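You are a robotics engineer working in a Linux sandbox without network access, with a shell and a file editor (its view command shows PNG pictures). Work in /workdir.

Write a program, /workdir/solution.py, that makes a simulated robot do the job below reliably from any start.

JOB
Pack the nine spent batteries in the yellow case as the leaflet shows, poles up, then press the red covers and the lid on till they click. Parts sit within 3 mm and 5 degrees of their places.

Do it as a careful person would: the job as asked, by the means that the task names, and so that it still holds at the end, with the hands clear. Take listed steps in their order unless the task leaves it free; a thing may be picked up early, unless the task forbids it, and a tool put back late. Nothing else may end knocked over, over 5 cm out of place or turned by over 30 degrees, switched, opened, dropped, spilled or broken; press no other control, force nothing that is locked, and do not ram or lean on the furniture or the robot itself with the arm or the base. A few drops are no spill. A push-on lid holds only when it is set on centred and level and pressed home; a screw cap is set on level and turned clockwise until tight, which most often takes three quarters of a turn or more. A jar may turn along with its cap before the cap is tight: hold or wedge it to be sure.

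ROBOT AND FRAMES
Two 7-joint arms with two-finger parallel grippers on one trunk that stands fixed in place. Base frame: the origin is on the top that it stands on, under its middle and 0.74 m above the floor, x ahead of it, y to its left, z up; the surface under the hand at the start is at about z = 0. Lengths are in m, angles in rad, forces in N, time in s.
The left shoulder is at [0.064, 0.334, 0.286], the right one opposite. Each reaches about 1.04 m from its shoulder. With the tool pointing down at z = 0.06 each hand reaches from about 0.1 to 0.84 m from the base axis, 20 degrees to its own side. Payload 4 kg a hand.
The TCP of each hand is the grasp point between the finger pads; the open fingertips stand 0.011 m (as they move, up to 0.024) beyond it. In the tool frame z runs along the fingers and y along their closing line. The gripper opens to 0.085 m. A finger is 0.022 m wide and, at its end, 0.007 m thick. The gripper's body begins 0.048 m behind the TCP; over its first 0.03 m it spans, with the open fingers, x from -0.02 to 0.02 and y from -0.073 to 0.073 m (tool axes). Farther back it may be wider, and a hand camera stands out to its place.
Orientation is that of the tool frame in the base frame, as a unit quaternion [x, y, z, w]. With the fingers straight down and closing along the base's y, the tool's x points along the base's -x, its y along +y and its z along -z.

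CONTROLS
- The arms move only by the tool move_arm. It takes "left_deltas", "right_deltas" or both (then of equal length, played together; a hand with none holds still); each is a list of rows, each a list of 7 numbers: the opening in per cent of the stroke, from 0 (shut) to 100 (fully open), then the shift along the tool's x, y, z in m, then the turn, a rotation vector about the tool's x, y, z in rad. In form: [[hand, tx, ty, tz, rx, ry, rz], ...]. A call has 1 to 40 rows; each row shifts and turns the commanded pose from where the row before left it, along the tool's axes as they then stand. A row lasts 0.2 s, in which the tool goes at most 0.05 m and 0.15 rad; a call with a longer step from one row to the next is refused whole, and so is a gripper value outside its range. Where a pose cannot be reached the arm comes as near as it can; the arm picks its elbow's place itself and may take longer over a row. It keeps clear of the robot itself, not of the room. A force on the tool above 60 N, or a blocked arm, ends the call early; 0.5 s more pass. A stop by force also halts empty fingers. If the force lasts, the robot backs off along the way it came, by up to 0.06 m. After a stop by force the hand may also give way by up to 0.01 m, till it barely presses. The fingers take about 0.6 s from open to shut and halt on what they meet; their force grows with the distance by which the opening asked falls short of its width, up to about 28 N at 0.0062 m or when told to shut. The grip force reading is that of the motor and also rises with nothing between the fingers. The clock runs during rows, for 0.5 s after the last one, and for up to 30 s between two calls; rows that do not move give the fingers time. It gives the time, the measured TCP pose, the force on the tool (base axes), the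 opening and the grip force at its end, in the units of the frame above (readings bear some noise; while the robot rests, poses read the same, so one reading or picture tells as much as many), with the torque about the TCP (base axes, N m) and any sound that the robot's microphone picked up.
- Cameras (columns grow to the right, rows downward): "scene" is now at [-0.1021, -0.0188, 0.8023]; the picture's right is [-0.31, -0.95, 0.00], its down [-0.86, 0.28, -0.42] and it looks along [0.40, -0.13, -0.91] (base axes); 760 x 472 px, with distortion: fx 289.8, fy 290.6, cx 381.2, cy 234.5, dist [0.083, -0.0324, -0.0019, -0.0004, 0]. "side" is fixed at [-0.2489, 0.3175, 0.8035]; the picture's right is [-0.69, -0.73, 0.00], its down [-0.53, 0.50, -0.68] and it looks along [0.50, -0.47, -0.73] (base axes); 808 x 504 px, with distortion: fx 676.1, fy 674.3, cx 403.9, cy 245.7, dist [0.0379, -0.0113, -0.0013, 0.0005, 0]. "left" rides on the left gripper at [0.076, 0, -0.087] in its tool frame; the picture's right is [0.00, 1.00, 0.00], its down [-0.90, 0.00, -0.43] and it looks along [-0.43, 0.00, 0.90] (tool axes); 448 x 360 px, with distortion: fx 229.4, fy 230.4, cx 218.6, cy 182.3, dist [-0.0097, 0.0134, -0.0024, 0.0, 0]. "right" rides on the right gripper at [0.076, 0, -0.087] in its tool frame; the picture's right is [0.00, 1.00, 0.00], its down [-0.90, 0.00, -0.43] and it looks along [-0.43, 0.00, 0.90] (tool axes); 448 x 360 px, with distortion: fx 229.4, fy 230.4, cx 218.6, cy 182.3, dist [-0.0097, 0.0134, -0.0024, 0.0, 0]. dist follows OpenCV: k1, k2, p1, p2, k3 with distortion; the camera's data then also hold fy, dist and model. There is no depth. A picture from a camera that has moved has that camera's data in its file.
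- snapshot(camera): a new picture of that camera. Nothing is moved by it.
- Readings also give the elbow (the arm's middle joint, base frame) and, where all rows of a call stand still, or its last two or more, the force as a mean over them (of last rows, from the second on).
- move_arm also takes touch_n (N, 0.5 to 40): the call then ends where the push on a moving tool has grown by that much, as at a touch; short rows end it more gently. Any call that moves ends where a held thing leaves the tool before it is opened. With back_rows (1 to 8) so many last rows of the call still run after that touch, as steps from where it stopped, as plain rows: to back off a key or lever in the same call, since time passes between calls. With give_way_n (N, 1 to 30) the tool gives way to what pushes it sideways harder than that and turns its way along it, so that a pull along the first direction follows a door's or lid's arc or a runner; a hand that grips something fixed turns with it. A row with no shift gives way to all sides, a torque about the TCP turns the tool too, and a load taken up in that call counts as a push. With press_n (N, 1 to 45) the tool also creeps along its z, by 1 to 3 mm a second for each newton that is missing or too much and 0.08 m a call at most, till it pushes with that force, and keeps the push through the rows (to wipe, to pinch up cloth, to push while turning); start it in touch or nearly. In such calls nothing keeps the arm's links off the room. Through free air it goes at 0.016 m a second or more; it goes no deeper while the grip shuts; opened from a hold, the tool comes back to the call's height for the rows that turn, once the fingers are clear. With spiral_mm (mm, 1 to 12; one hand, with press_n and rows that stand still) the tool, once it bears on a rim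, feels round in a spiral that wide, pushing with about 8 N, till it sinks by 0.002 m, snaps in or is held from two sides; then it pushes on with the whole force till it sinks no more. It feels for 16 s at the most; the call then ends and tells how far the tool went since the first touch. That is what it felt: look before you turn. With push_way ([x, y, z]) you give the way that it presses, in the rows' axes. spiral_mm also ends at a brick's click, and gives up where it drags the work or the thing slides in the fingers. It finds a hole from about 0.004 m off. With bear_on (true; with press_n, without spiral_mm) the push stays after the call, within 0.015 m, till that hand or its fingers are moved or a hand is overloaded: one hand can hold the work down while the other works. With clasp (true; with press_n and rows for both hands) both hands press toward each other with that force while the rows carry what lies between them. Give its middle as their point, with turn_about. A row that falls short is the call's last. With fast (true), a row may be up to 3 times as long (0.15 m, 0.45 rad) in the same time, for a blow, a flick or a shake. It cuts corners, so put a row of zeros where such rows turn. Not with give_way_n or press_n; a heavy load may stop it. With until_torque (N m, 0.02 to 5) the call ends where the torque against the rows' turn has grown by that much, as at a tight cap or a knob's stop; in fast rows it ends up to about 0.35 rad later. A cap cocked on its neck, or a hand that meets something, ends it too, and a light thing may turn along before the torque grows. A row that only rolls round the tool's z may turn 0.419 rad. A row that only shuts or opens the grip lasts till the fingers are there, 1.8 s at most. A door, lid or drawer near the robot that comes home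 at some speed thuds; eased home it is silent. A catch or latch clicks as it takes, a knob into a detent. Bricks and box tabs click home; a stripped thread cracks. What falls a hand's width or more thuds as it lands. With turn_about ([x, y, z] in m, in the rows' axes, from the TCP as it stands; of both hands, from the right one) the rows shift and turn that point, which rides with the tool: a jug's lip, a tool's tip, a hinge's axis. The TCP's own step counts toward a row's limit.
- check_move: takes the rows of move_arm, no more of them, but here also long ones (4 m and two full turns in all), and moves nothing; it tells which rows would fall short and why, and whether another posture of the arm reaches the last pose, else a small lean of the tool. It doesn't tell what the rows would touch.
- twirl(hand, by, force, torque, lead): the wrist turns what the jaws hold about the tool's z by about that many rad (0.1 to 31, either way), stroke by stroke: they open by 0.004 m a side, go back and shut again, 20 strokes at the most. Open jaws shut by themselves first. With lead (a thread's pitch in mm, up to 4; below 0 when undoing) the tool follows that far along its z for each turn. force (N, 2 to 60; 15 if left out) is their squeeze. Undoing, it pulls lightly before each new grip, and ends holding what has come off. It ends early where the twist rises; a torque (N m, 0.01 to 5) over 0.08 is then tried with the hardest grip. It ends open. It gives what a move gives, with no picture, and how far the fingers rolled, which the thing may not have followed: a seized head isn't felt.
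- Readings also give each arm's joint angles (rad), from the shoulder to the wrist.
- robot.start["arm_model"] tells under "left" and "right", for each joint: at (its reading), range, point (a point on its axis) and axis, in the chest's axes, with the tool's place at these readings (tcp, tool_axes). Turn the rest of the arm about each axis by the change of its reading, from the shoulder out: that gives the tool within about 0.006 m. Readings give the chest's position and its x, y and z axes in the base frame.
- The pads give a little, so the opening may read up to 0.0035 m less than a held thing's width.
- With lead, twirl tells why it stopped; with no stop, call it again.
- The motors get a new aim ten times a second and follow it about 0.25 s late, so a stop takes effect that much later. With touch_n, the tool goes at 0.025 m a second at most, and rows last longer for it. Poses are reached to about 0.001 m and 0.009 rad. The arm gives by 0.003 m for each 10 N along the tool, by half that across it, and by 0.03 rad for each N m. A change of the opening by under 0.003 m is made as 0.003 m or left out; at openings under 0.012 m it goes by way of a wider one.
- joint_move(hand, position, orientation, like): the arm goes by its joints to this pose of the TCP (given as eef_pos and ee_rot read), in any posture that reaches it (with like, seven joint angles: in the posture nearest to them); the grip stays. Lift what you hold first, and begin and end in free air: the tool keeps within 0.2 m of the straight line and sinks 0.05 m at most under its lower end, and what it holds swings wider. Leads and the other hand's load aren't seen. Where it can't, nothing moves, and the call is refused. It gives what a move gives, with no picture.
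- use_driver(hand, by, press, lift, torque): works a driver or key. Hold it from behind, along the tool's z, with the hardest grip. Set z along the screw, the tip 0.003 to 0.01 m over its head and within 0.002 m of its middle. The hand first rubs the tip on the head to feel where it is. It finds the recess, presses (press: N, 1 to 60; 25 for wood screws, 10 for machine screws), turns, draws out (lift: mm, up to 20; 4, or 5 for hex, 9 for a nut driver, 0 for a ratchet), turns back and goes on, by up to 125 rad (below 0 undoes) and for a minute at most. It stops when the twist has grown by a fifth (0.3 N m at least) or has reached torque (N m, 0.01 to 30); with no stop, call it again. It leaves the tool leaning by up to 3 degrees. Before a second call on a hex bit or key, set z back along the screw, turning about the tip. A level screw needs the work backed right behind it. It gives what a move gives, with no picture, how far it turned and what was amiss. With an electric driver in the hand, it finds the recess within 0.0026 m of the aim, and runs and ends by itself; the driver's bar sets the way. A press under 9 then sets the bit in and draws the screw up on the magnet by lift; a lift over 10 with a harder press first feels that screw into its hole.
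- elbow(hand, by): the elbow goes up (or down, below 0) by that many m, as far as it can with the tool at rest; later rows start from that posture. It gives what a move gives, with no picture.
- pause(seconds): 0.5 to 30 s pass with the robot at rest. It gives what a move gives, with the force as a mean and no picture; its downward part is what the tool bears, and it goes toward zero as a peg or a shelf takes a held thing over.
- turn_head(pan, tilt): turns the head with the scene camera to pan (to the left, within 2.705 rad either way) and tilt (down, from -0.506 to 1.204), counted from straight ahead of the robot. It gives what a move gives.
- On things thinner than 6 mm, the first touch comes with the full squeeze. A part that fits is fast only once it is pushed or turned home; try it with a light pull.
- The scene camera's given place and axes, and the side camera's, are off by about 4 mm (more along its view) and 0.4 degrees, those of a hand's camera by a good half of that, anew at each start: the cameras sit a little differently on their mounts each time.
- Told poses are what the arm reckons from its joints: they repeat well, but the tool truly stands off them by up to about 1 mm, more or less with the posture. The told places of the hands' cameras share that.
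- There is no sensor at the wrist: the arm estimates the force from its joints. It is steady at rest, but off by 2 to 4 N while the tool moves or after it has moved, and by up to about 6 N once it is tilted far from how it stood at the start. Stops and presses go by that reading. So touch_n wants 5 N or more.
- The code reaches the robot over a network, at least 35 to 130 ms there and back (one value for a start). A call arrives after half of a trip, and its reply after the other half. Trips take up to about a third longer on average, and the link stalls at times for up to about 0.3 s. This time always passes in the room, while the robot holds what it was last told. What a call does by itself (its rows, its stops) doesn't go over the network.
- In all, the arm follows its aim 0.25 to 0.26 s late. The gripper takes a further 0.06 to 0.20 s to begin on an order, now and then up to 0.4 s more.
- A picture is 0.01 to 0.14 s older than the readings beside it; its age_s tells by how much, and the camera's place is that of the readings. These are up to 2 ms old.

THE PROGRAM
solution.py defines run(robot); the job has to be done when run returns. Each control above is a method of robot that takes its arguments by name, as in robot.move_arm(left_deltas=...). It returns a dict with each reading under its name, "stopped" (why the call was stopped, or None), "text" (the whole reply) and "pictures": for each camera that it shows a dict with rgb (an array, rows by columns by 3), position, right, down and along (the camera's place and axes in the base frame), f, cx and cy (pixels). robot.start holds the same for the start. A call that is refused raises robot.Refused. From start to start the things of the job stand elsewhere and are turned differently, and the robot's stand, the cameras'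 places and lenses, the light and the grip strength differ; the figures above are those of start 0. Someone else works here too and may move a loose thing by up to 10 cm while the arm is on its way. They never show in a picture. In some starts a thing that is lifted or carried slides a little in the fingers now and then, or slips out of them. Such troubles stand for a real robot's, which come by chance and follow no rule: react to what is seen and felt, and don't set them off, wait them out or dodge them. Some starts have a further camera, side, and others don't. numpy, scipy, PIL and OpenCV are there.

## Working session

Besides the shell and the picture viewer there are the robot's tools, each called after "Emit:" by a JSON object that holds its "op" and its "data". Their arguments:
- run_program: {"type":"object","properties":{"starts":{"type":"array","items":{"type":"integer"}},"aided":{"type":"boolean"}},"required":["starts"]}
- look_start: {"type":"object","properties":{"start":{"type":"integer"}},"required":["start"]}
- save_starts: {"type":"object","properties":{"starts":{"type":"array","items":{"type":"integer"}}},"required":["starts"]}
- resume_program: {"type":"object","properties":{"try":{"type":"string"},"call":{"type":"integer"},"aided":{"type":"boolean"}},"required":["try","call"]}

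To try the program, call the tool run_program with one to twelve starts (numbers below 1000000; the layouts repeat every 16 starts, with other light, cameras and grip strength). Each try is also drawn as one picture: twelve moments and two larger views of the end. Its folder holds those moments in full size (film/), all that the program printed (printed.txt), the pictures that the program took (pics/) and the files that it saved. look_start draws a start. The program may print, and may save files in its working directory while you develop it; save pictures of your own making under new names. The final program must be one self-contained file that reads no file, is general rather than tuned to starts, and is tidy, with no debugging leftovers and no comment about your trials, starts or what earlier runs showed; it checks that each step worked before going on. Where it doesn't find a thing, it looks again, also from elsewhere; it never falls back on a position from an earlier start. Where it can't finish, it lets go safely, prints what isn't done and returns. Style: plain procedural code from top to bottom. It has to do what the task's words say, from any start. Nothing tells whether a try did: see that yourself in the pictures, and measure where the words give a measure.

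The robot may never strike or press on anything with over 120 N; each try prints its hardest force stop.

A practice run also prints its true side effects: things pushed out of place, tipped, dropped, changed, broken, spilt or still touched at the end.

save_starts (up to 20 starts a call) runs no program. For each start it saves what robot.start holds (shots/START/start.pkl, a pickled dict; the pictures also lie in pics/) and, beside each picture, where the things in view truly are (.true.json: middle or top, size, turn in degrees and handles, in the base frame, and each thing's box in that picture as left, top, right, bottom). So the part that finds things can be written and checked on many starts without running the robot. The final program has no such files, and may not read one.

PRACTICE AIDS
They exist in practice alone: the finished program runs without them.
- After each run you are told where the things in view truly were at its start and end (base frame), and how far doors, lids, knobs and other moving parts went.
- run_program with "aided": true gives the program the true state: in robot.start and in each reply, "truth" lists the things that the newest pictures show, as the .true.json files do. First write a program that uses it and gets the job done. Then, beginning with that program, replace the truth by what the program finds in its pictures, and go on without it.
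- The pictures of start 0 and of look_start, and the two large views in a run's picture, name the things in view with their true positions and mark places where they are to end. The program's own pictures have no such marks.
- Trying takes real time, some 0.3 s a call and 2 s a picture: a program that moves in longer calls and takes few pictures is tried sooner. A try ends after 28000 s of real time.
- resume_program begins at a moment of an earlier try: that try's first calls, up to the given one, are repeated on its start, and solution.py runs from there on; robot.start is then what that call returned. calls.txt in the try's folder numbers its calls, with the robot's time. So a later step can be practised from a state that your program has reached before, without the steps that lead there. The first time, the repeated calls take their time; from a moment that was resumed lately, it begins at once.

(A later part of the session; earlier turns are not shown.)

```bash
cd /workdir && cat src/look.py
```

```text
# ---------------------------------------------------------------- looking about

def take_view(camera):
    view = make_view(camera, S.robot.snapshot(camera=camera)['pictures'][camera])
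    hide_robot(view)
    return view


def head_views():
    views = []
    for pan in (-0.9, -0.3, 0.3):
        S.now = S.robot.turn_head(pan=pan, tilt=1.15)
        views.append(take_view('scene'))
    return views


def look(hand):
    """Takes a picture with a hand's camera and notes what it shows."""
    view = take_view(hand)
    for thing in S.held:
        place, axes = tool_pose(hand)
        thing.axes = axes @ S.grip.axes.T
        thing.place = place - thing.axes @ S.grip.place
        view = screened(view, [thing])
    notice(view)
    return view


def viewpoints(hand, aim, leans):
    """Clear postures in which a hand's camera sees a point from above, with a cost that grows where it has looked before."""
    eye_place, eye_axes = S.eye[hand]
    settings = list(product(np.arange(12) * np.pi / 6, leans, (0.24, 0.32)))
    axes = np.array([tool_axes(yaw, lean) for yaw, lean, _ in settings])
    sights = axes @ (eye_axes @ unit(np.array([0, -0.15, 1.0])))
    eyes = aim - np.array(settings)[:, 2:] * sights
    solids = [solid for solid in obstacles()[1:] + trunk_solids() if gaps(aim, solid) > 0.003]
    costs = np.array([6.0 * any(blocked(eye, aim[None], solid)[0] for solid in solids) for eye in eyes]) + 4 * np.array(settings)[:, 2]
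    for seen_by, earlier_aim, earlier_sight in S.looks:
        if np.linalg.norm(earlier_aim - aim) < 0.04:
            costs += (3 if seen_by == hand else 1.5) * np.exp(-(np.linalg.norm(sights - earlier_sight, axis=1) / 0.4) ** 2)
    q, index = postures(hand, eyes - axes @ eye_place, axes)
    if not len(q):
        return []
    clear = (limit_room(hand, q) > 0.1) & (arm_slack(hand, q, carried_by(hand), obstacles() + [headroom()]) > 0.015)
    clear &= forward(hand, q)[0][:, 5:, 0].min(1) > 0.08
    return [SimpleNamespace(hand=hand, q=posture, sight=sights[k],
                            cost=costs[k] + posture_cost(posture) + 0.3 * np.abs(posture - joints(hand)).max() + 1.5 * (hand != S.working))
            for posture, k in zip(q[clear], index[clear])]


def go_to_view(aim, hands=HANDS, leans=STEEP):
    """Takes a hand to a fresh view of a point and gives that hand, or None."""
    for _ in range(3):
        options = [option for hand in ([S.working] if S.held else hands) for option in viewpoints(hand, aim, leans)]
        if not options:
            return None
        best = min(options, key=lambda option: option.cost)
        S.looks.append((best.hand, aim, best.sight))
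        if work_with(best.hand) and travel(best.hand, best.q):
            play(best.hand, np.zeros((1, 6)))
            return best.hand
    return None


def look_at(aim, leans=OBLIQUE):
    hand = go_to_view(aim, HANDS, leans)
    return look(hand) if hand else None


def park(hand):
    """Takes an arm up and out of the way."""
    if np.abs(joints(hand) - PARKED).max() > 0.3 and not travel(hand, PARKED):
        return False
    S.resting[hand] = joints(hand)
    return True


def work_with(hand):
    if not park(other(hand)):
        return False
    S.working = hand
    return True


def overview():
    """Takes the arms out of the way and pictures the whole table with the head."""
    if not all([park(hand) for hand in HANDS]):
        raise Unfinished('an arm cannot be taken out of the way')
    S.overview = head_views()


def measure_case():
    """Fits the case and the mounts of the hands' cameras to views from all round, and gives these views."""
    for least_match in (0.55, 0.45, NEW_MATCH):
        S.mount.update({hand: np.zeros(6) for hand in HANDS})
        views = [take_view(hand) for hand in HANDS for _ in range(4) if go_to_view(S.case.place + 0.016 * UP, [hand])]
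        S.case = find_case(views, []) or S.case
        S.things = [S.case]
        if views and calibrate(views) > least_match:
            return views
    raise Unfinished('the case cannot be measured')


def study_room():
    """Finds the walls, the leaflets and the case, and measures how the cameras sit."""
    measure_room(head_views())
    S.room = S.room[:1] + [prism([1.6, 0, 1], [1, 3, 2]), prism([0, 0, 0], [3, 3, 0.28])]
    for hand in HANDS:
        shift(hand, UP * max(0, 0.4 - tool_pose(hand)[0][2]))
        S.resting[hand] = joints(hand)
    for _ in range(3):
        overview()
        S.case = find_case(S.overview, [])
        if S.case:
            break
    else:
        raise Unfinished('the case is not in sight')
    measure_room(S.overview)
    S.middle, S.things = S.case.place, [S.case]
    views = measure_case()
    if np.linalg.norm(S.case.place - S.middle) < 0.025:
        S.mount['scene'][:3] = S.case.place - S.middle
    for view in S.overview:
        set_mount(view)
    measure_room(S.overview)
    map_table(S.overview)
    for view in views:
        notice(view)


def search(kinds):
    """Looks at what the head could not tell apart or could not see, till the parts of these kinds are accounted for."""
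    for _ in range(16):
        left = np.flatnonzero(~S.bare & (S.times_seen < 3))
        if not len(left) or all(missing(kind) <= 0 for kind in kinds):
            return
        points = S.points[left]
        shown = np.any([sample(1 - cv2.dilate(screened(view, S.things).hidden, np.ones((7, 7), np.uint8)), project(view, points)) > 0.5
                        for view in S.overview], 0)
        point = points[np.argmin(np.linalg.norm(points - S.middle, axis=1) - 0.3 * shown + 0.15 * S.times_seen[left])]
        apart = np.linalg.norm(points - point, axis=1)
        S.times_seen[left[apart < 0.04]] += 1
        look_at((point + points[apart < 0.1].mean(0)) / 2 + 0.02 * UP)


def search_afresh(kind):
    overview()
    map_table(S.overview)
    search([kind])


def find_dropped(kind, place):
    """Looks below where a part was lost, for it and for what it may have knocked, then farther off."""
    S.upset, S.dismissed = True, []
    for _ in range(3):
        look_at(place * [1, 1, 0] + 0.02 * UP)
    settle_doubts(kind)
    if missing(kind) > 0:
        search_afresh(kind)


def examine(thing):
    """Looks at a part from several sides to learn whether it is there and how it lies."""
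    views = [take_view(hand) for _ in range(3) for hand in [go_to_view(thing.place, HANDS, OBLIQUE)] if hand]
    forget(thing)
    if not views:
        S.dismissed.append(thing)
        return
    clear = [screened_before(view, thing) for view in views]
    found = best_of([locate(clear, thing.kind, thing.place, rest) for rest in rests(thing.kind)])
    if found.match < 0.4 and thing.kind != 'lid':
        leaning = sorted([locate(clear, thing.kind, thing.place, slant) for slant in slants(thing.kind)], key=lambda pose: -pose.match)[:3]
        for pose in leaning * 2:
            judge(clear, pose, (0.003, 0.003, 0.1, 0.003, 0.15, 0.15))
        found = best_of([found] + [pose for pose in leaning if pose.match > 1.25 * found.match])
    if thing.kind == 'cover' and hollowness(clear, found, 1) > hollowness(clear, found, -1):
        found.axes = found.axes @ turn_y(np.pi)
    if found.match > NEW_MATCH - 0.04 and found.sight > 0.4:
        found.failures = thing.failures + thing.doubted
        S.things = [known for known in S.things if known.home is not None or known is S.case
                    or np.linalg.norm(known.place - found.place) > (0.04 if known.doubted else 0.012)] + [found]
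        S.upset = S.upset or not is_upright(found)
    else:
        S.dismissed += [thing] * (not thing.examined)
        for view in views:
            notice(view)


def settle_doubts(kind):
    """Examines the parts whose way of lying is not certain, and those of a kind that were not seen well."""
    for _ in range(10):
        unsure = [thing for thing in S.things if (thing.kind == kind and missing(kind) > 0 if thing.doubted else not thing.examined)]
        if not unsure:
            return
        examine(best_of(unsure))


def parts_to_take(kind):
    """The loose parts of a kind, surest first; where none is known, they are looked for."""
    for attempt in range(4):
        if attempt:
            S.upset = S.upset or attempt > 1
            search_afresh(kind)
        settle_doubts(kind)
        parts = [thing for thing in loose(kind) if not thing.doubted]
        if parts:
            return sorted(parts, key=lambda thing: thing.failures - thing.match)
    raise Unfinished(f'no further {kind} can be found')


def place_case(case):
    """Takes the case to stand at a new pose, with all that is packed in it."""
    turn = case.axes @ S.case.axes.T
    for thing in S.things:
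        if thing.home is not None:
            thing.place, thing.axes = case.place + turn @ (thing.place - S.case.place), turn @ thing.axes
    S.case.place, S.case.axes = case.place, case.axes


def check_case(view):
    """Follows the case in a picture; tells whether it was seen where it is taken to be."""
    case = make_thing('case', S.case.place, S.case.axes)
    if judge([screened(view, [thing for thing in S.things if thing is not S.case])], case, (0.002, 0.002, 0.015)) < NEW_MATCH:
        return False
    if case.sight < 0.12:
        return np.linalg.norm(case.place - S.case.place) < 0.004
    if np.linalg.norm(case.place - S.case.place) < 0.002:
        case.place = (case.place + S.case.place) / 2
        case.axes = Rotation.from_matrix([case.axes, S.case.axes]).mean().as_matrix()
    place_case(case)
    return True


def find_case_again():
    """Looks for the case from several sides; tells whether it is known where it stands."""
    for _ in range(4):
        view = look_at(S.case.place + 0.016 * UP, STEEP)
        if view and check_case(view):
            return True
        case = find_case([view], [thing for kind in PLACES for thing in loose(kind)]) if view else None
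        if case:
            case.axes = case.axes @ turn_z(np.pi * (case.axes[:, 0] @ S.case.axes[:, 0] < 0))
            place_case(case)
    return False
```

```bash
cd /workdir && cat src/job.py
```

```text
# ---------------------------------------------------------------- taking and setting down

def tool_at(pose, way):
    """Where the tool is when a part that is held in this way has this pose."""
    return pose[0] + pose[1] @ way.place, pose[1] @ way.axes


def reach_start(thing, plans):
    """Takes an open hand to the start of the best plan that can be carried through, and gives that plan or None."""
    tried = []
    for plan in plans:
        if len(tried) < 6 and not any(np.abs(plan.take.q - take).max() + np.abs(plan.put.q - put).max() < 0.5 for take, put in tried):
            tried.append((plan.take.q, plan.put.q))
            load, solids = load_balls(thing.kind, plan.way), obstacles([thing]) + [headroom()]
            paths = (find_path(plan.hand, plan.take.q, plan.put.q, load, solids, attempt) for attempt in range(1 + min(thing.failures, 3)))
            if any(paths) and work_with(plan.hand):
                set_opening(plan.hand, plan.way.width + PICK_SPARE[thing.kind])
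                if travel(plan.hand, plan.take.q):
                    return plan
            thing.tried.append(plan.take.q)
    return None


def close_in(thing, plan):
    """Lowers the open hand round a part, looking on the way; tells whether the part is then between the fingers."""
    hand, out = plan.hand, plan.take.out
    way = SimpleNamespace(place=thing.axes.T @ (plan.take.place - thing.place), axes=thing.axes.T @ plan.take.axes)
    views = []
    for share in (1, 0.45, 0):
        place, axes = tool_at((thing.place, thing.axes), way)
        if not (move(hand, place + share * out, axes) if share == 1 else move(hand, place + share * out, axes, 0.01, touch_n=8)):
            break
        views.append(look(hand))
        if not any(known is thing for known in S.things) or (thing.doubted and share > 0):
            return False
        if share == 0:
            return True
        place, axes = tool_at((thing.place, thing.axes), way)
        way_down = place + np.linspace(0, share, 5)[:, None] * out
        slack = tool_slack(way_down, np.tile(axes, (5, 1, 1)), hand_balls(S.opening[hand]), obstacles([thing])[1:] + trunk_solids())
        if np.linalg.norm(place - plan.take.place) > 0.012 or np.abs(axes - plan.take.axes).max() > 0.15 or slack.min() < -0.002:
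            return False
        if share < 1 and not any(thing.view is view for view in views):
            break
    thing.failures += 1
    thing.tried.append(plan.take.q)
    return False


def holding(hand):
    return S.now[hand + '_width'] > 0.007


def take(thing, plans):
    """Grips a part and lifts it by one of the plans; gives that plan, or None if the hand is empty."""
    plan = reach_start(thing, plans)
    if plan is None:
        thing.failures += 1
        return None
    hand, opening = plan.hand, S.opening[plan.hand]
    if close_in(thing, plan):
        set_opening(hand, 0.0)
        place, axes = tool_pose(hand)
        offset = (place - thing.place) @ axes * [1, 0, 1]
        S.grip = SimpleNamespace(place=plan.way.axes @ offset, axes=plan.way.axes, width=plan.way.width)
        if plan.way.least_width - 0.0035 < S.now[hand + '_width'] < plan.way.width + 0.0035:
            forget(thing)
            S.held, thing.origin, thing.doubted = [thing], (thing.place, thing.axes), False
            shift(hand, plan.take.out)
            return plan if still_held(hand) else None
        set_opening(hand, opening)
        thing.doubted, thing.failures = True, thing.failures + 1
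    place, axes = tool_pose(hand)
    move(hand, place + plan.take.out * max(0, 1 - (place[2] - plan.take.place[2]) / plan.take.out[2]), axes)
    return None


def still_held(hand):
    """Whether the part is still in the fingers; if it has dropped, it is looked for."""
    if holding(hand):
        return True
    kind, place = S.held.pop().kind, tool_pose(hand)[0]
    shift(hand, UP * max(0, 0.15 - place[2]))
    set_opening(hand, STROKE)
    find_dropped(kind, place)
    return False


def let_go(hand, out, pose, home=None):
    """Opens the fingers a little and draws them back from a part that now has this pose."""
    thing = S.held.pop()
    (thing.place, thing.axes), thing.home = pose, home
    S.things.append(thing)
    set_opening(hand, S.grip.width + RELEASE_SPARE)
    shift(hand, out * 0.4, 0.01)
    shift(hand, out * 0.6)


def levelled(axes):
    """The nearest turn in which a part rests flat."""
    upward = axes[:, np.abs(axes[2]).argmax()]
    return Rotation.from_rotvec(np.cross(upward * np.sign(upward[2]), UP)).as_matrix() @ axes


def carry(hand, poses, upward, first=None):
    """Carries the held part to above one of its poses and gives that station, or None."""
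    options = [first] if first else []
    for attempt in range(4):
        if attempt == len(options):
            options += stations(hand, S.held[0], [S.grip], poses, upward, obstacles(), RELEASE_SPARE)[:12:4]
        if attempt >= len(options) or not holding(hand):
            return None
        if travel(hand, options[attempt].q):
            play(hand, np.zeros((1, 6)))
            return options[attempt]
    return None


def set_down(hand, poses, first=None):
    """Sets the held part down on the table."""
    station = carry(hand, poses, False, first)
    if not still_held(hand):
        return
    if station is None:
        raise Unfinished(f'there is no room to set a {S.held[0].kind} down')
    place, axes = tool_at(station.pose, S.grip)
    move(hand, place + 0.012 * station.out / station.out[2], axes, 0.02, touch_n=8)
    if holding(hand):
        move(hand, place - 0.004 * UP, axes, 0.004, touch_n=5)
    if still_held(hand):
        S.held[0].distance, S.held[0].examined = 1.0, False
        let_go(hand, station.out, station.pose)


def free_spots(thing):
    """A few bare places of the table near the case with room for a part and a hand round them."""
    room = np.linalg.norm(HALF[thing.kind][:2]) + 0.02
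    points = S.points[S.bare & (cKDTree(np.vstack([S.points[~S.bare], UP])).query(S.points)[0] > room)]
    by_things = np.min([gaps(points, solid) for known in S.things if known is not thing for solid in solids_of(known)], 0)
    by_room = np.min([gaps(points + 0.1 * UP, solid) for solid in S.room + trunk_solids()], 0)
    scores = np.minimum(by_things, 0.08) / 0.06 + np.minimum(by_room, 0.15) / 0.13 - np.linalg.norm(points - (thing.place + S.middle) / 2, axis=1)
    scores[(np.minimum(by_things, by_room) < room) | (points[:, 0] < S.front_edge + 0.2)] = -9
    spots = []
    while len(spots) < 6 and len(points) and scores.max() > -9:
        spots.append(points[scores.argmax()])
        scores[np.linalg.norm(points - spots[-1], axis=1) < 0.06] = -9
    return spots


def table_poses(thing, righting):
    """For a way of holding a part, where it may be set down: as it lies or, for righting, a quarter turn nearer to upright."""
    kind, axes = thing.kind, thing.axes
    spots = [spot for spot in free_spots(thing) if righting or np.linalg.norm((spot - thing.place)[:2]) > 0.05]

    def suits(turned, way):
        place, tool = tool_at((half_height(kind, turned) * UP, turned), way)
        balls = hand_balls(way.width)
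        return (tool[2, 2] < -0.6 and (place[2] + balls[:, :3] @ tool[2] - balls[:, 3]).min() > 0.001
                and (not righting or turned[2, 2] > min(axes[2, 2] + 0.5, 0.9)))

    def poses(way):
        turns = [levelled(Rotation.from_rotvec(angle * axes @ way.axes[:, 1]).as_matrix() @ axes)
                 for angle in ((0, -np.pi / 2, np.pi / 2) if righting else (0,))]
        return [(spot + half_height(kind, turned) * UP, turn_z(yaw) @ turned)
                for turned in turns if suits(turned, way) for spot in spots for yaw in np.arange(6) * np.pi / 3]
    return poses


def put_back(hand):
    """Sets the held part down again, where it came from or else on a free spot."""
    thing = S.held[0]
    thing.failures += 1
    thing.place, thing.axes = thing.origin
    others = table_poses(thing, False)
    set_down(hand, lambda way: [thing.origin] + others(way))


def leads_on(thing, pose):
    """Whether a part that is set down at this pose is upright or can be taken for righting."""
    later = make_thing(thing.kind, *pose)
    if is_upright(later):
        return True
    ways = list(filter(table_poses(later, True), grasps(later, *RIGHTING[0])))
    return any(stations(hand, later, ways, lambda way: [pose], False, obstacles([thing]), PICK_SPARE[thing.kind]) for hand in HANDS)


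def relay(thing):
    """Moves a part to where it is easier to take, righting it if that can be done; tells whether there was a way to try."""
    for righting in (False,) if is_upright(thing) or thing.failures % 3 == 2 else (True, False):
        poses = table_poses(thing, righting)
        plans = best_plans(thing, RIGHTING if righting else SHIFTING, poses, False)
        if plans:
            plan = take(thing, list(islice((plan for plan in plans[:160:4] if leads_on(thing, plan.put.pose)), 4)) + plans)
            if plan:
                thing.failures, thing.tried = 0, []
                set_down(plan.hand, poses, plan.put)
            return True
    return False


# ---------------------------------------------------------------- packing

def sink(hand, kind, place, axes):
    """Lowers the held part into its place, feeling for the way in if it bears on the rim; tells whether it went in."""
    depth = MOUTH[kind] - SEAT[kind]
    move(hand, place + (depth + 0.005) * UP, axes, 0.02, touch_n=8)
    if S.now['stopped']:
        return False
    move(hand, place - 0.004 * UP, axes, 0.005, touch_n=6)
    if holding(hand) and tool_pose(hand)[0][2] - place[2] > 0.45 * depth:
        play(hand, np.zeros((2, 6)), press_n=10, spiral_mm=4, push_way=(axes.T @ -UP).tolist())
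        if holding(hand) and not S.clicked:
            move(hand, np.r_[tool_pose(hand)[0][:2], place[2] - 0.004], axes, 0.005, touch_n=8)
    miss = tool_pose(hand)[0] - place
    return S.clicked or (miss[2] < 0.45 * depth and np.hypot(*miss[:2]) < 0.008)


def press_home(thing):
    """Presses a cover or the lid with the shut fingertips till it clicks."""
    ways = [SimpleNamespace(place=HALF[thing.kind] * UP - (tip_reach(0) - 0.002) * axes[:, 2], axes=axes, width=0.0)
            for yaw in np.arange(4) * np.pi / 2 for lean in (0, -0.2, 0.2) for axes in [tool_axes(yaw, lean)]]
    solids = obstacles([thing] + [part for part in S.things if part.kind == 'block' and part.home == thing.home])
    options = [(station.cost + (hand != S.working), hand, station) for hand in HANDS
               for station in stations(hand, thing, ways, lambda way: [(thing.place, thing.axes)], True, solids, 0)]
    for _, hand, station in sorted(options, key=lambda option: option[0])[:12:4]:
        if not S.clicked and work_with(hand):
            set_opening(hand, 0.0)
            if travel(hand, station.q):
                move(hand, station.place + 0.012 * UP, station.axes, touch_n=8)
                move(hand, station.place - 0.018 * UP, station.axes, 0.003, touch_n=PRESS[thing.kind] + 12)
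                move(hand, station.place + station.out, station.axes)


def leave_packed(hand, out, slot, turn):
    """Presses a part home if it needs that, lets go of it and tells whether it is seen in its place."""
    thing = S.held[0]
    if thing.kind in PRESS and holding(hand) and not S.clicked:
        shift(hand, -0.015 * UP, 0.003, touch_n=PRESS[thing.kind])
    let_go(hand, out, (in_case(thing.kind, slot), S.case.axes @ turn), slot)
    if not (shows_top(look(hand), thing) or any(shows_top(look_at(thing.place), thing) for _ in range(4))):
        forget(thing)
        find_dropped(thing.kind, thing.place)
        return False
    if thing.kind in PRESS and not S.clicked:
        press_home(thing)
        if not S.clicked:
            thing.home = None
            raise Unfinished(f'a {thing.kind} does not click')
    return True


def insert(plan, slot):
    """Puts the held part into its place in the case; tells whether it is home."""
    hand, thing, station = plan.hand, S.held[0], plan.put
    kind = thing.kind
    for _ in range(4):
        station = carry(hand, home_poses(kind, slot), True, station)
        if station is None or not holding(hand):
            break
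        turn = S.case.axes.T @ station.pose[1]
        if kind != 'lid' and not check_case(look(hand)):
            station = None
            if find_case_again():
                continue
            break
        S.clicked = False
        if sink(hand, kind, *tool_at((in_case(kind, slot), S.case.axes @ turn), S.grip)) or not holding(hand):
            return leave_packed(hand, station.out, slot, turn)
        shift(hand, UP * (station.place[2] + station.out[2] - tool_pose(hand)[0][2]))
        station = None
    if still_held(hand):
        put_back(hand)
        find_case_again()
    return False


def pack(kind, slot):
    """Fills one place of the case."""
    for _ in range(24):
        if kind == 'lid' and not find_case_again():
            raise Unfinished('the case is no longer in sight')
        parts, choices = parts_to_take(kind), []
        S.margin = ROOM_MARGIN / (1 + parts[0].failures // 3)
        for thing in [part for part in parts if is_upright(part) and part.failures % 4 < 3]:
            plans = best_plans(thing, PACKING, home_poses(kind, slot), True)
            if plans:
                choices.append((plans[0].cost + 2 * thing.failures, thing, plans))
                if choices[-1][0] < 2.5:
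                    break
        if choices:
            _, thing, plans = min(choices, key=lambda choice: choice[0])
            plan = take(thing, plans)
            if plan and insert(plan, slot):
                return
        elif not any(relay(thing) for thing in parts + neighbours(parts[0])):
            parts[0].failures, parts[0].examined = parts[0].failures + 1, False
            if parts[0].failures > 8:
                break
    raise Unfinished(f'a {kind} cannot be taken or put in its place')


def begin(robot):
    S.robot, S.now = robot, robot.start
    S.arm = {hand: {name: np.array(value, float) for name, value in model.items()} for hand, model in S.now['arm_model'].items()}
    S.chest = np.array(S.now['chest position'])
    S.models = {kind: make_model(kind) for kind in HALF}
    S.mount = {camera: np.zeros(6) for camera in (*HANDS, 'scene')}
    S.opening = {hand: STROKE for hand in HANDS}
    S.resting = {hand: joints(hand) for hand in HANDS}
    S.visited = {hand: [] for hand in HANDS}
    S.things, S.held, S.room, S.leaflets, S.looks, S.dismissed = [], [], [], [], [], []
    S.case, S.middle, S.working, S.upset, S.clicked = None, None, 'left', False, False
    S.eye, S.front_edge, S.margin = {}, -1.0, ROOM_MARGIN
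    for hand in HANDS:
        view, (place, axes) = take_view(hand), tool_pose(hand)
        S.eye[hand] = axes.T @ (view.place - place), axes.T @ view.axes


def finish():
    """Lets go of what is still held and takes the hands clear."""
    hand = S.working
    if S.held:
        try:
            put_back(hand)
        except Unfinished:
            shift(hand, -UP * tool_pose(hand)[0][2], 0.01, touch_n=6)
            let_go(hand, 0.1 * UP, (tool_pose(hand)[0], np.eye(3)))
    for hand in HANDS:
        park(hand)


def run(robot):
    begin(robot)
    try:
        study_room()
        search(PLACES)
        for kind in PLACES:
            for slot in range(len(PLACES[kind])):
                pack(kind, slot)
    except (Unfinished, robot.Refused) as trouble:
        undone = {kind: len(PLACES[kind]) - sum(thing.kind == kind and thing.home is not None for thing in S.things) for kind in PLACES}
        print(f'Not done: {trouble}. Still to be put in:', ', '.join(f'{count} {kind}' for kind, count in undone.items() if count) or 'nothing')
    finish()
```

```bash
cd /workdir && cat src/head.py src/sight.py
```

```text
from itertools import islice, product
from types import SimpleNamespace

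import cv2
import numpy as np
from scipy.sparse.csgraph import dijkstra
from scipy.spatial import cKDTree
from scipy.spatial.transform import Rotation

HANDS = ('left', 'right')
STROKE = 0.085
SWIVELS = np.radians([0, -25, 25, -50, 50])
# Balls along an arm: between two joints, share of the way, the hinge they flank, how far off, radius.
ARM_BALLS = [(1, 3, 0.0, 1, 0.025, 0.052), (1, 3, 0.17, 1, 0.027, 0.047), (1, 3, 0.33, 1, 0.012, 0.048), (1, 3, 0.5, 1, 0, 0.05),
             (1, 3, 0.67, 3, 0.012, 0.048), (1, 3, 0.83, 3, 0.027, 0.047), (1, 3, 1.0, 3, 0.025, 0.052),
             (3, 5, 0.22, 3, 0.027, 0.044), (3, 5, 0.44, 3, 0.012, 0.04), (3, 5, 0.64, 3, 0, 0.04), (3, 5, 0.82, 5, 0.018, 0.038),
             (3, 5, 1.0, 5, 0.02, 0.04), (5, 6, 0.3, 5, 0.018, 0.038), (5, 6, 0.56, 5, 0, 0.04), (5, 6, 0.8, 5, 0, 0.04)]

# Half sizes of the parts along their own axes; z points to the poles.
HALF = {'large cell': np.array([0.0165, 0.0165, 0.0305]), 'medium cell': np.array([0.013, 0.013, 0.025]),
        'block': np.array([0.013, 0.0085, 0.024]), 'cover': np.array([0.0155, 0.011, 0.0065]),
        'lid': np.array([0.1205, 0.0605, 0.0425]), 'case': np.array([0.1205, 0.0605, 0.0165])}
CELLS = ('large cell', 'medium cell')
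# The places in the case, along its own x and y.
PLACES = {'large cell': [(-0.088, 0.027), (-0.041, 0.027), (0.006, 0.027)], 'medium cell': [(0.05, 0.027), (0.09, 0.027)],
          'block': [(x, -0.034) for x in (-0.084, -0.028, 0.028, 0.084)],
          'cover': [(x, -0.034) for x in (-0.084, -0.028, 0.028, 0.084)], 'lid': [(0.0, 0.0)]}
# Height of a part's underside when it is home, and when it first meets what it goes into.
SEAT = {'large cell': 0.008, 'medium cell': 0.008, 'block': 0.008, 'cover': 0.047, 'lid': 0.016}
MOUTH = {'large cell': 0.0323, 'medium cell': 0.0323, 'block': 0.0323, 'cover': 0.056, 'lid': 0.0323}
# How high above an upright part's underside the fingertips end.
TIP_HEIGHT = {'large cell': 0.031, 'medium cell': 0.029, 'block': 0.029, 'cover': 0.0025, 'lid': 0.068}
CARRY_HEIGHT = 0.095
S = SimpleNamespace()
HANDLE_WIDTH = 0.016
PICK_SPARE = {'large cell': 0.018, 'medium cell': 0.018, 'block': 0.016, 'cover': 0.014, 'lid': 0.02}
RELEASE_SPARE = 0.009
# Grasps in the order in which they are tried: leans in degrees, offsets along the part, whether by the corners.
PACKING = [([0],), ([-12, 12],), ([-24, 24],)]
RIGHTING = [([-51, -45, -39, 39, 45, 51], [-0.012, -0.007, -0.003, 0, 0.003, 0.007, 0.012])]
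SHIFTING = [([-26, -13, 0, 13, 26],), (np.linspace(-52, 52, 17), [-0.007, 0, 0.007]), (np.linspace(-52, 52, 9), [-0.006, 0, 0.006], True)]
PRESS = {'cover': 20, 'lid': 28}
# The colours by which a thing is first spotted, and about how high up it shows them.
SEED_COLOURS = {'large cell': ['blue'], 'medium cell': ['green'], 'block': ['spot', 'slate'], 'cover': ['red'], 'lid': ['yellow'], 'case': ['slate']}
MARK_HEIGHT = {'large cell': 0.028, 'medium cell': 0.023, 'block': 0.04, 'cover': 0.008, 'lid': 0.078, 'case': 0.032}
# Leans of the tool for looking straight down and for looking from the side.
STEEP, OBLIQUE = (-0.1, 0.2), (0.3, 0.5)
SIGHT = 0.45
# About how far a camera's mount and a told pose are off: three shifts and three turns.
MOUNT_ERROR, POSE_ERROR = [0.0025] * 3 + [0.004] * 3, [0.001] * 3 + [0.003] * 3
NEW_MATCH, KNOWN_MATCH, FAINT_MATCH = 0.3, 0.22, 0.17
# The match that shows a part to be still where it was seen before.
SAME_MATCH = {'large cell': 0.14, 'medium cell': 0.14, 'block': 0.2, 'cover': 0.22, 'lid': 0.18}
WORK_ZONE = 0.45
# The gap kept to the walls and leaflets; it shrinks for a part that has been out of reach again and again.
ROOM_MARGIN = 0.008
LEAFLET_SLOPE = 1.05
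# Ways for the tool out of a narrow place.
LIFTS = [(0, 0, 0.05), (0, 0, 0.12), (0, 0, 0.22), (-0.07, 0, 0.03), (-0.14, 0, 0.08)]
PARKED = np.array([0, -0.15, 0, 0.8, 0, 1.4, 0.0])
UP = np.array([0.0, 0.0, 1.0])


class Unfinished(Exception):
    """The job cannot be carried on."""


# ---------------------------------------------------------------- pictures

def ramp(values, low, high):
    return np.clip((values - low) / (high - low), 0, 1)


def blurred(image, sigma):
    return cv2.GaussianBlur(image, (0, 0), sigma)


def colour_maps(rgb):
    """How much each pixel looks like each colour, judged against the wood of the table."""
    soft = blurred(rgb, 0.7) + 6
    r, b, light = np.log(soft[..., 0] / soft[..., 1]), np.log(soft[..., 2] / soft[..., 1]), soft.mean(2)
    brown = (r > 0.1) & (r < 0.5) & (b < -0.17) & (b > -0.6)
    if brown.mean() > 0.02:
        r, b = r - np.median(r[brown]) + 0.27, b - np.median(b[brown]) - 0.34
    wood = ramp(np.hypot(r - 0.27, b + 0.34), 0.25, 0.15)
    level = np.median(light[brown]) if brown.any() else np.median(light)
    sums = blurred(cv2.resize(np.dstack([wood * light, wood]), None, fx=0.125, fy=0.125, interpolation=cv2.INTER_AREA), 3)
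    shade = light / cv2.resize((sums[..., 0] + 0.01 * level) / (sums[..., 1] + 0.01), light.shape[::-1])
    grey = ramp(np.hypot(r, b - 0.03), 0.32, 0.18)
    silver = grey * ramp(shade, 0.6, 0.9)
    disc, square = cv2.getStructuringElement(cv2.MORPH_ELLIPSE, (19, 19)), np.ones((61, 61), np.uint8)
    red, glow = ramp(r, 0.5, 0.75) * ramp(b, -0.55, -0.35), np.maximum(soft[..., 0] - soft[..., 1], 1)
    sunken = ramp(cv2.morphologyEx(glow, cv2.MORPH_CLOSE, square) / glow, 1.15, 1.4)
    return {'wood': wood, 'red': red, 'hollow': red * sunken,
            'yellow': ramp(b, -0.55, -0.75) * ramp(r, -0.1, 0.05) * ramp(r, 0.6, 0.45),
            'blue': ramp(b - 0.5 * r, 0.15, 0.3), 'green': ramp(-r - 0.3 * b, 0.12, 0.3) * ramp(b, -0.1, -0.3),
            'silver': silver, 'metal': silver, 'slate': grey * ramp(shade, 1.1, 0.8), 'dull': np.maximum(grey, ramp(shade, 0.95, 0.7)),
            'spot': grey * ramp(light / cv2.morphologyEx(light, cv2.MORPH_OPEN, disc), 1.25, 1.7),
            'hole': ramp(cv2.morphologyEx(light, cv2.MORPH_CLOSE, square) / light, 1.2, 1.6)}


def make_view(camera, picture):
    """A picture freed from the lens's distortion, with its colours and the camera's told pose."""
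    lens = np.array([[picture['f'], 0, picture['cx']], [0, picture.get('fy', picture['f']), picture['cy']], [0, 0, 1]], float)
    size = picture['rgb'].shape[1::-1]
    u, v = cv2.initUndistortRectifyMap(lens, np.array(picture.get('dist', np.zeros(5)), float), None, lens, size, cv2.CV_32FC1)
    rgb = cv2.remap(picture['rgb'], u, v, cv2.INTER_CUBIC, borderMode=cv2.BORDER_REPLICATE).astype(np.float32)
    axes = Rotation.from_matrix(np.stack([picture['right'], picture['down'], picture['along']], 1)).as_matrix()
    view = SimpleNamespace(camera=camera, lens=lens, rgb=rgb, colour=colour_maps(rgb), told=(np.array(picture['position'], float), axes),
                           framed=(u > 1) & (v > 1) & (u < size[0] - 2) & (v < size[1] - 2))
    set_mount(view)
    return view


def set_mount(view):
    """Corrects the told pose of the camera by what is known of its mount."""
    place, axes = view.told
    error = S.mount[view.camera]
    view.place = place + (axes @ error[:3] if view.camera in HANDS else error[:3])
    view.axes = axes @ Rotation.from_rotvec(error[3:]).as_matrix()


def project(view, points):
    local = (points - view.place) @ view.axes
    return local[..., :2] / np.maximum(local[..., 2:], 0.001) * np.diag(view.lens)[:2] + view.lens[:2, 2]


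def at_height(view, pixels, height):
    """Where the rays through pixels meet a level plane."""
    flat = (np.asarray(pixels) - view.lens[:2, 2]) / np.diag(view.lens)[:2]
    rays = flat @ view.axes[:, :2].T + view.axes[:, 2]
    return view.place + rays * (height - view.place[2]) / np.minimum(rays[..., 2:], -0.001)


def sample(image, pixels):
    """The image's values at rows of pixels; zero outside it."""
    grid = np.clip(pixels, -9, 9999).astype(np.float32).reshape(-1, pixels.shape[-2], 2)
    return cv2.remap(image.astype(np.float32, copy=False), grid, None, cv2.INTER_LINEAR).reshape(pixels.shape[:-1] + image.shape[2:])


def paint(mask, view, points):
    """Marks the outline of those points that lie before the camera."""
    ahead = points[(points - view.place) @ view.axes[:, 2] > (0.015 if view.camera in HANDS else 0.1)]
    if len(ahead) > 2:
        cv2.fillConvexPoly(mask, cv2.convexHull(np.round(project(view, ahead)).astype(np.int32)), 1)


def paint_solids(mask, view, solids):
    round_about = np.c_[circle(1, corners=12), np.zeros(12)]
    lattice = np.array(list(product((-1, 1), np.linspace(-1, 1, 5), np.linspace(-1, 1, 5))))
    for solid in solids:
        points = (lattice[:, None] * solid[3:6] + solid[6] * round_about).reshape(-1, 3)
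        paint(mask, view, points @ solid[7:].reshape(3, 3).T + solid[:3])
    return mask


def hide_robot(view):
    """Notes where the robot and the leaflets stand in the picture."""
    mask = paint_solids((~view.framed).astype(np.uint8), view, [solid for solid in trunk_solids() if solid[2] < 0.7] + S.leaflets)
    for hand in HANDS:
        balls = hand_balls(S.now[hand + '_width'])
        centres, radii = robot_balls(hand, joints(hand), balls)
        place, axes = tool_pose(hand)
        centres[0, -len(balls):] = place + balls[:, :3] @ axes.T
        for centre, radius in zip(centres[0], radii):
            if np.linalg.norm(centre - view.place) > radius + 0.01:
                side = unit(np.cross(centre - view.place, [0.01, 0.6, 0.8]))
                paint(mask, view, centre + circle(radius, corners=12) @ [side, np.cross(side, unit(centre - view.place))])
    view.hidden = cv2.dilate(mask, np.ones((7, 7), np.uint8))


# ---------------------------------------------------------------- what the things look like

def circle(radius, x=0.0, y=0.0, corners=24):
    angles = np.arange(corners) * 2 * np.pi / corners
    return np.c_[x + radius * np.cos(angles), y + radius * np.sin(angles)]


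def rectangle(half_x, half_y, x=0.0, y=0.0):
    return np.array([(1, 1), (-1, 1), (-1, -1), (1, -1)]) * [half_x, half_y] + [x, y]


def level_face(outline, z, colour):
    return np.c_[outline, np.full(len(outline), z)], colour


def drum(outline, levels, bands, bottom, top):
    """The faces of an upright body: corners and colour of each. A band's colours take turns round it."""
    rings = [level_face(outline, z, None)[0] for z in levels]
    return [(rings[0][::-1], bottom), (rings[-1], top)] + [
        (np.array([low[i - 1], low[i], high[i], high[i - 1]]), colours[i % len(colours)])
        for low, high, colours in zip(rings, rings[1:], bands) for i in range(len(outline))]


def faces_of(kind):
    x, y, z = HALF[kind]
    if kind in CELLS:
        return drum(circle(x), [-z, 0.53 * z, z - 0.0015], [[SEED_COLOURS[kind][0]], ['silver']], 'metal', 'metal')
    if kind == 'block':
        return (drum(rectangle(x, y), [-z, -0.012, z - 0.003], [['dull', 'yellow'], ['dull']], 'slate', 'slate')
                + [level_face(circle(0.0035, side * 0.0064, 0, 8), z - 0.0005, 'spot') for side in (-1, 1)])
    if kind == 'cover':
        return drum(rectangle(x, y), [-z, z], [['red']], 'red', 'red')
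    if kind == 'lid':
        return drum(rectangle(0.035, 0.008), [z - 0.02, z], [['yellow']], 'yellow', 'yellow')
    top = MOUTH['block'] - z
    return ([level_face(rectangle(0.1135, 0.0535), top, 'slate')] + drum(rectangle(x, y), [-z, 0], [['yellow']], None, None)[2:]
            + [level_face(circle(HALF[cell][0] + 0.001, *place), top, 'hole') for cell in CELLS for place in PLACES[cell]]
            + [level_face(rectangle(0.0138, 0.0093, *place), top, 'hole') for place in PLACES['block']])


def make_model(kind):
    """Points along the edges of a thing's faces and points on them, in its own frame, with their colours."""
    faces = [(corners, colour, np.cross(corners, np.roll(corners, -1, 0)).sum(0) / 2) for corners, colour in faces_of(kind)]
    across = {(*end, *start): face for face in faces for start, end in zip(face[0], np.roll(face[0], -1, 0))}
    spacing = 0.005 if kind == 'case' else 0.002
    weights = np.array([np.linalg.norm(area) * {'spot': 6, 'hole': 2}.get(colour, 1) for _, colour, area in faces])
    rng, edges, patches = np.random.default_rng(0), [], []
    for (corners, colour, area), count in zip(faces, np.ceil(140 * weights / weights.sum()).astype(int)):
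        for start, end in zip(corners, np.roll(corners, -1, 0)):
            neighbour = across.get((*start, *end))
            beyond = neighbour[2] if neighbour and neighbour[1] == colour else -area
            steps = int(np.ceil(np.linalg.norm(end - start) / spacing))
            if kind != 'case' or colour != 'yellow':
                edges += [(start + (i + 0.5) / steps * (end - start), (end - start) / steps, unit(area), beyond, colour) for i in range(steps)]
        for along, out in zip((np.arange(count) + rng.random()) / count * len(corners), rng.uniform(0.1, 0.8, count) ** 0.5):
            rim = corners[int(along) - 1] + along % 1 * (corners[int(along)] - corners[int(along) - 1])
            patches.append((corners.mean(0) + out * (rim - corners.mean(0)), unit(area), colour))
    return SimpleNamespace(edges=[np.array(column) for column in zip(*edges)], patches=[np.array(column) for column in zip(*patches)])


def colour_at(view, colours, pixels):
    """How well the picture shows each row's colour at that row's pixels."""
    shown = np.zeros(pixels.shape[:-1], np.float32)
    for colour in set(colours):
        shown[colours == colour] = sample(view.colour[colour], pixels[colours == colour])
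    return shown


def colour_match(views, kind, places, axes):
    """For each pose, how well the pictures' colours fit a thing there, and how much of it is in sight.

    With a tipped part, a colour that ought to show and does not counts against the whole.
    """
    points, normals, colours = S.models[kind].patches
    fitting = seen = facing = 0
    for view in views:
        eyes = np.einsum('mi,mij->mj', view.place - places, axes)
        weights = np.maximum(unit(eyes[None] - points[:, None]) @ normals[:, :, None], 0)[..., 0]
        pixels = project(view, (points @ axes.transpose(0, 2, 1) + places[:, None]).transpose(1, 0, 2))
        shown = weights * sample(1 - view.hidden, pixels)
        fitting, seen, facing = fitting + shown * colour_at(view, colours, pixels), seen + shown, facing + weights.sum(0)
    groups = np.array([colours == colour for colour in set(colours) - {'metal', 'spot', 'slate', 'hole'}], float)
    grace = 0.015 * seen.sum(0) + 1e-6
    weakest = np.where(axes[:, 2, 2] > 0.97, 1, ((groups @ fitting + grace) / (groups @ seen + grace)).min(0))
    overall = fitting.sum(0) / (seen.sum(0) + (0.01 if kind == 'case' else 0.05) * facing)
    return overall * ramp(weakest, -0.25, 0.6), seen.sum(0) / facing


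# ---------------------------------------------------------------- fitting edges

def twists(pivot, shifts, turns):
    """Rows of shift and turn about the base frame's origin, for shifts along and turns about the given axes."""
    return np.array([(*shift, 0, 0, 0) for shift in shifts] + [(*np.cross(pivot, turn), *turn) for turn in turns])


def twist_thing(thing, twist):
    thing.place = thing.place + twist[:3] + np.cross(twist[3:], thing.place)
    thing.axes = Rotation.from_rotvec(twist[3:]).as_matrix() @ thing.axes


def edge_profiles(view, thing, freedoms, reach):
    """For each edge point in sight: how much of an edge lies at each half pixel across it, and how each freedom moves it."""
    points, tangents, normals, beyond, colours = S.models[thing.kind].edges
    eyes = unit((view.place - thing.place) @ thing.axes - points)
    points, tangents = points @ thing.axes.T + thing.place, tangents @ thing.axes.T
    pixels = project(view, points)
    along = project(view, points + tangents) - pixels
    used = ((eyes * normals).sum(1) > 0) & ((eyes * beyond).sum(1) <= 0) & (sample(1 - view.hidden, pixels) > 0.9)
    if used.sum() < 8:
        return np.zeros((0, 4 * reach + 1)), np.zeros((0, len(freedoms))), np.zeros(0)
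    points, pixels, along, colours = points[used], pixels[used], along[used], colours[used]
    outward = unit(along)[:, ::-1] * [-1, 1]
    grid = pixels[:, None] + np.arange(-2 * reach - 3, 2 * reach + 4)[:, None] / 2 * outward[:, None]
    rgb = sum(sample(view.rgb, grid + side * unit(along)[:, None]) for side in (-0.8, 0, 0.8)) / 3
    step = rgb[:, 4:-2] + rgb[:, 5:-1] - rgb[:, 2:-4] - rgb[:, 1:-5]
    contrast = np.linalg.norm(step - 0.5 * step.mean(2, keepdims=True), axis=2) / (rgb.mean((1, 2))[:, None] + 20)
    shown = colour_at(view, colours, grid)
    gate = cv2.blur(shown[:, :-6] * (1 - 0.7 * shown[:, 6:]), (3, 1))
    moved = points + 1e-5 * (freedoms[:, None, :3] + np.cross(freedoms[:, None, 3:], points))
    slopes = ((project(view, moved) - pixels) * outward).sum(2).T * 1e5
    return np.minimum(1.5 * gate, 1) * contrast / (contrast + 0.12), slopes, np.minimum(np.linalg.norm(along, axis=1), 3) / 3


def best_step(profiles, slopes, weights, spread, so_far=0.0):
    """The step that lays the model's edges best on the picture's, and the mean edge found then.

    Together with the steps made so far it stays within about spread.
    """
    middle, rows = profiles.shape[1] // 2, np.arange(len(profiles))
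    padded = np.pad(profiles, ((0, 0), (1, 1)))

    def found(steps):
        return padded[rows, np.clip(np.round(2 * steps @ slopes.T).astype(int) + middle + 1, 0, 2 * middle + 2)] @ weights

    rng = np.random.default_rng(0)
    best = np.zeros((1, len(spread)))
    for scale in (1, 0.7, 0.5, 0.3, 0.2, 0.1):
        tries = np.vstack([best, best[rng.integers(len(best), size=300)] + scale * spread * rng.normal(size=(300, len(spread)))])
        best = tries[np.argsort(0.3 * (((so_far + tries) / spread) ** 2).sum(1) - found(tries))[:8]]
    step, offsets = best[0], np.arange(-middle, middle + 1) / 2
    for _ in range(6):
        near = profiles ** 6 * np.exp(-0.5 * (offsets - (slopes @ step)[:, None]) ** 2 / 1.2 ** 2) + 1e-12
        peak = near @ offsets / near.sum(1)
        trust = weights * near.max(1) ** (1 / 3) / (1 + ((peak - slopes @ step) / 0.6) ** 2) / 0.7 ** 2
        step = np.linalg.solve(slopes.T * trust @ slopes + np.diag(spread ** -2.0), slopes.T @ (trust * peak) - so_far / spread ** 2)
    return step, found(step[None])[0] / (weights.sum() + 2)


def fit(views, thing, freedoms, spread):
    """Moves a thing within its freedoms till its edges lie on the pictures'; tells how well they do."""
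    match = 0.0
    for reach in (6, 3):
        profiles, slopes, weights = map(np.concatenate, zip(*[edge_profiles(view, thing, freedoms, reach) for view in views]))
        if not len(profiles):
            return 0.0
        step, match = best_step(profiles, slopes, weights, np.array(spread))
        twist_thing(thing, step @ freedoms)
    return match


def on_table(thing):
    """The freedoms of a thing that rests on a level top."""
    return twists(thing.place, np.eye(3)[:2], np.eye(3)[2:])


def calibrate(views):
    """Fits the case and the mounts of the hands' cameras to all the views at once.

    In the last round each view may also be off by itself, as the told poses are.
    """
    for reach, singly in ((10, False), (5, False), (3, False), (3, True)):
        spread = np.array([0.008, 0.008, 0.03] + MOUNT_ERROR * 2 + POSE_ERROR * len(views) * singly)
        so_far = np.r_[np.zeros(3), S.mount['left'], S.mount['right'], np.zeros(len(spread) - 15)]
        measured = []
        for i, view in enumerate(views):
            freedoms = np.zeros((15 + 6 * len(views), 6))
            freedoms[:3] = on_table(S.case)
            freedoms[3 + 6 * HANDS.index(view.camera):][:6] = freedoms[15 + 6 * i:][:6] = -twists(view.place, view.axes.T, view.axes.T)
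            measured.append(edge_profiles(view, S.case, freedoms[:len(spread)], reach))
        step, match = best_step(*map(np.concatenate, zip(*measured)), spread, so_far)
        twist_thing(S.case, step[:3] @ on_table(S.case))
        for hand, change in zip(HANDS, step[3:15].reshape(2, 6)):
            S.mount[hand] = S.mount[hand] + change
        for view in views:
            set_mount(view)
    return match
```

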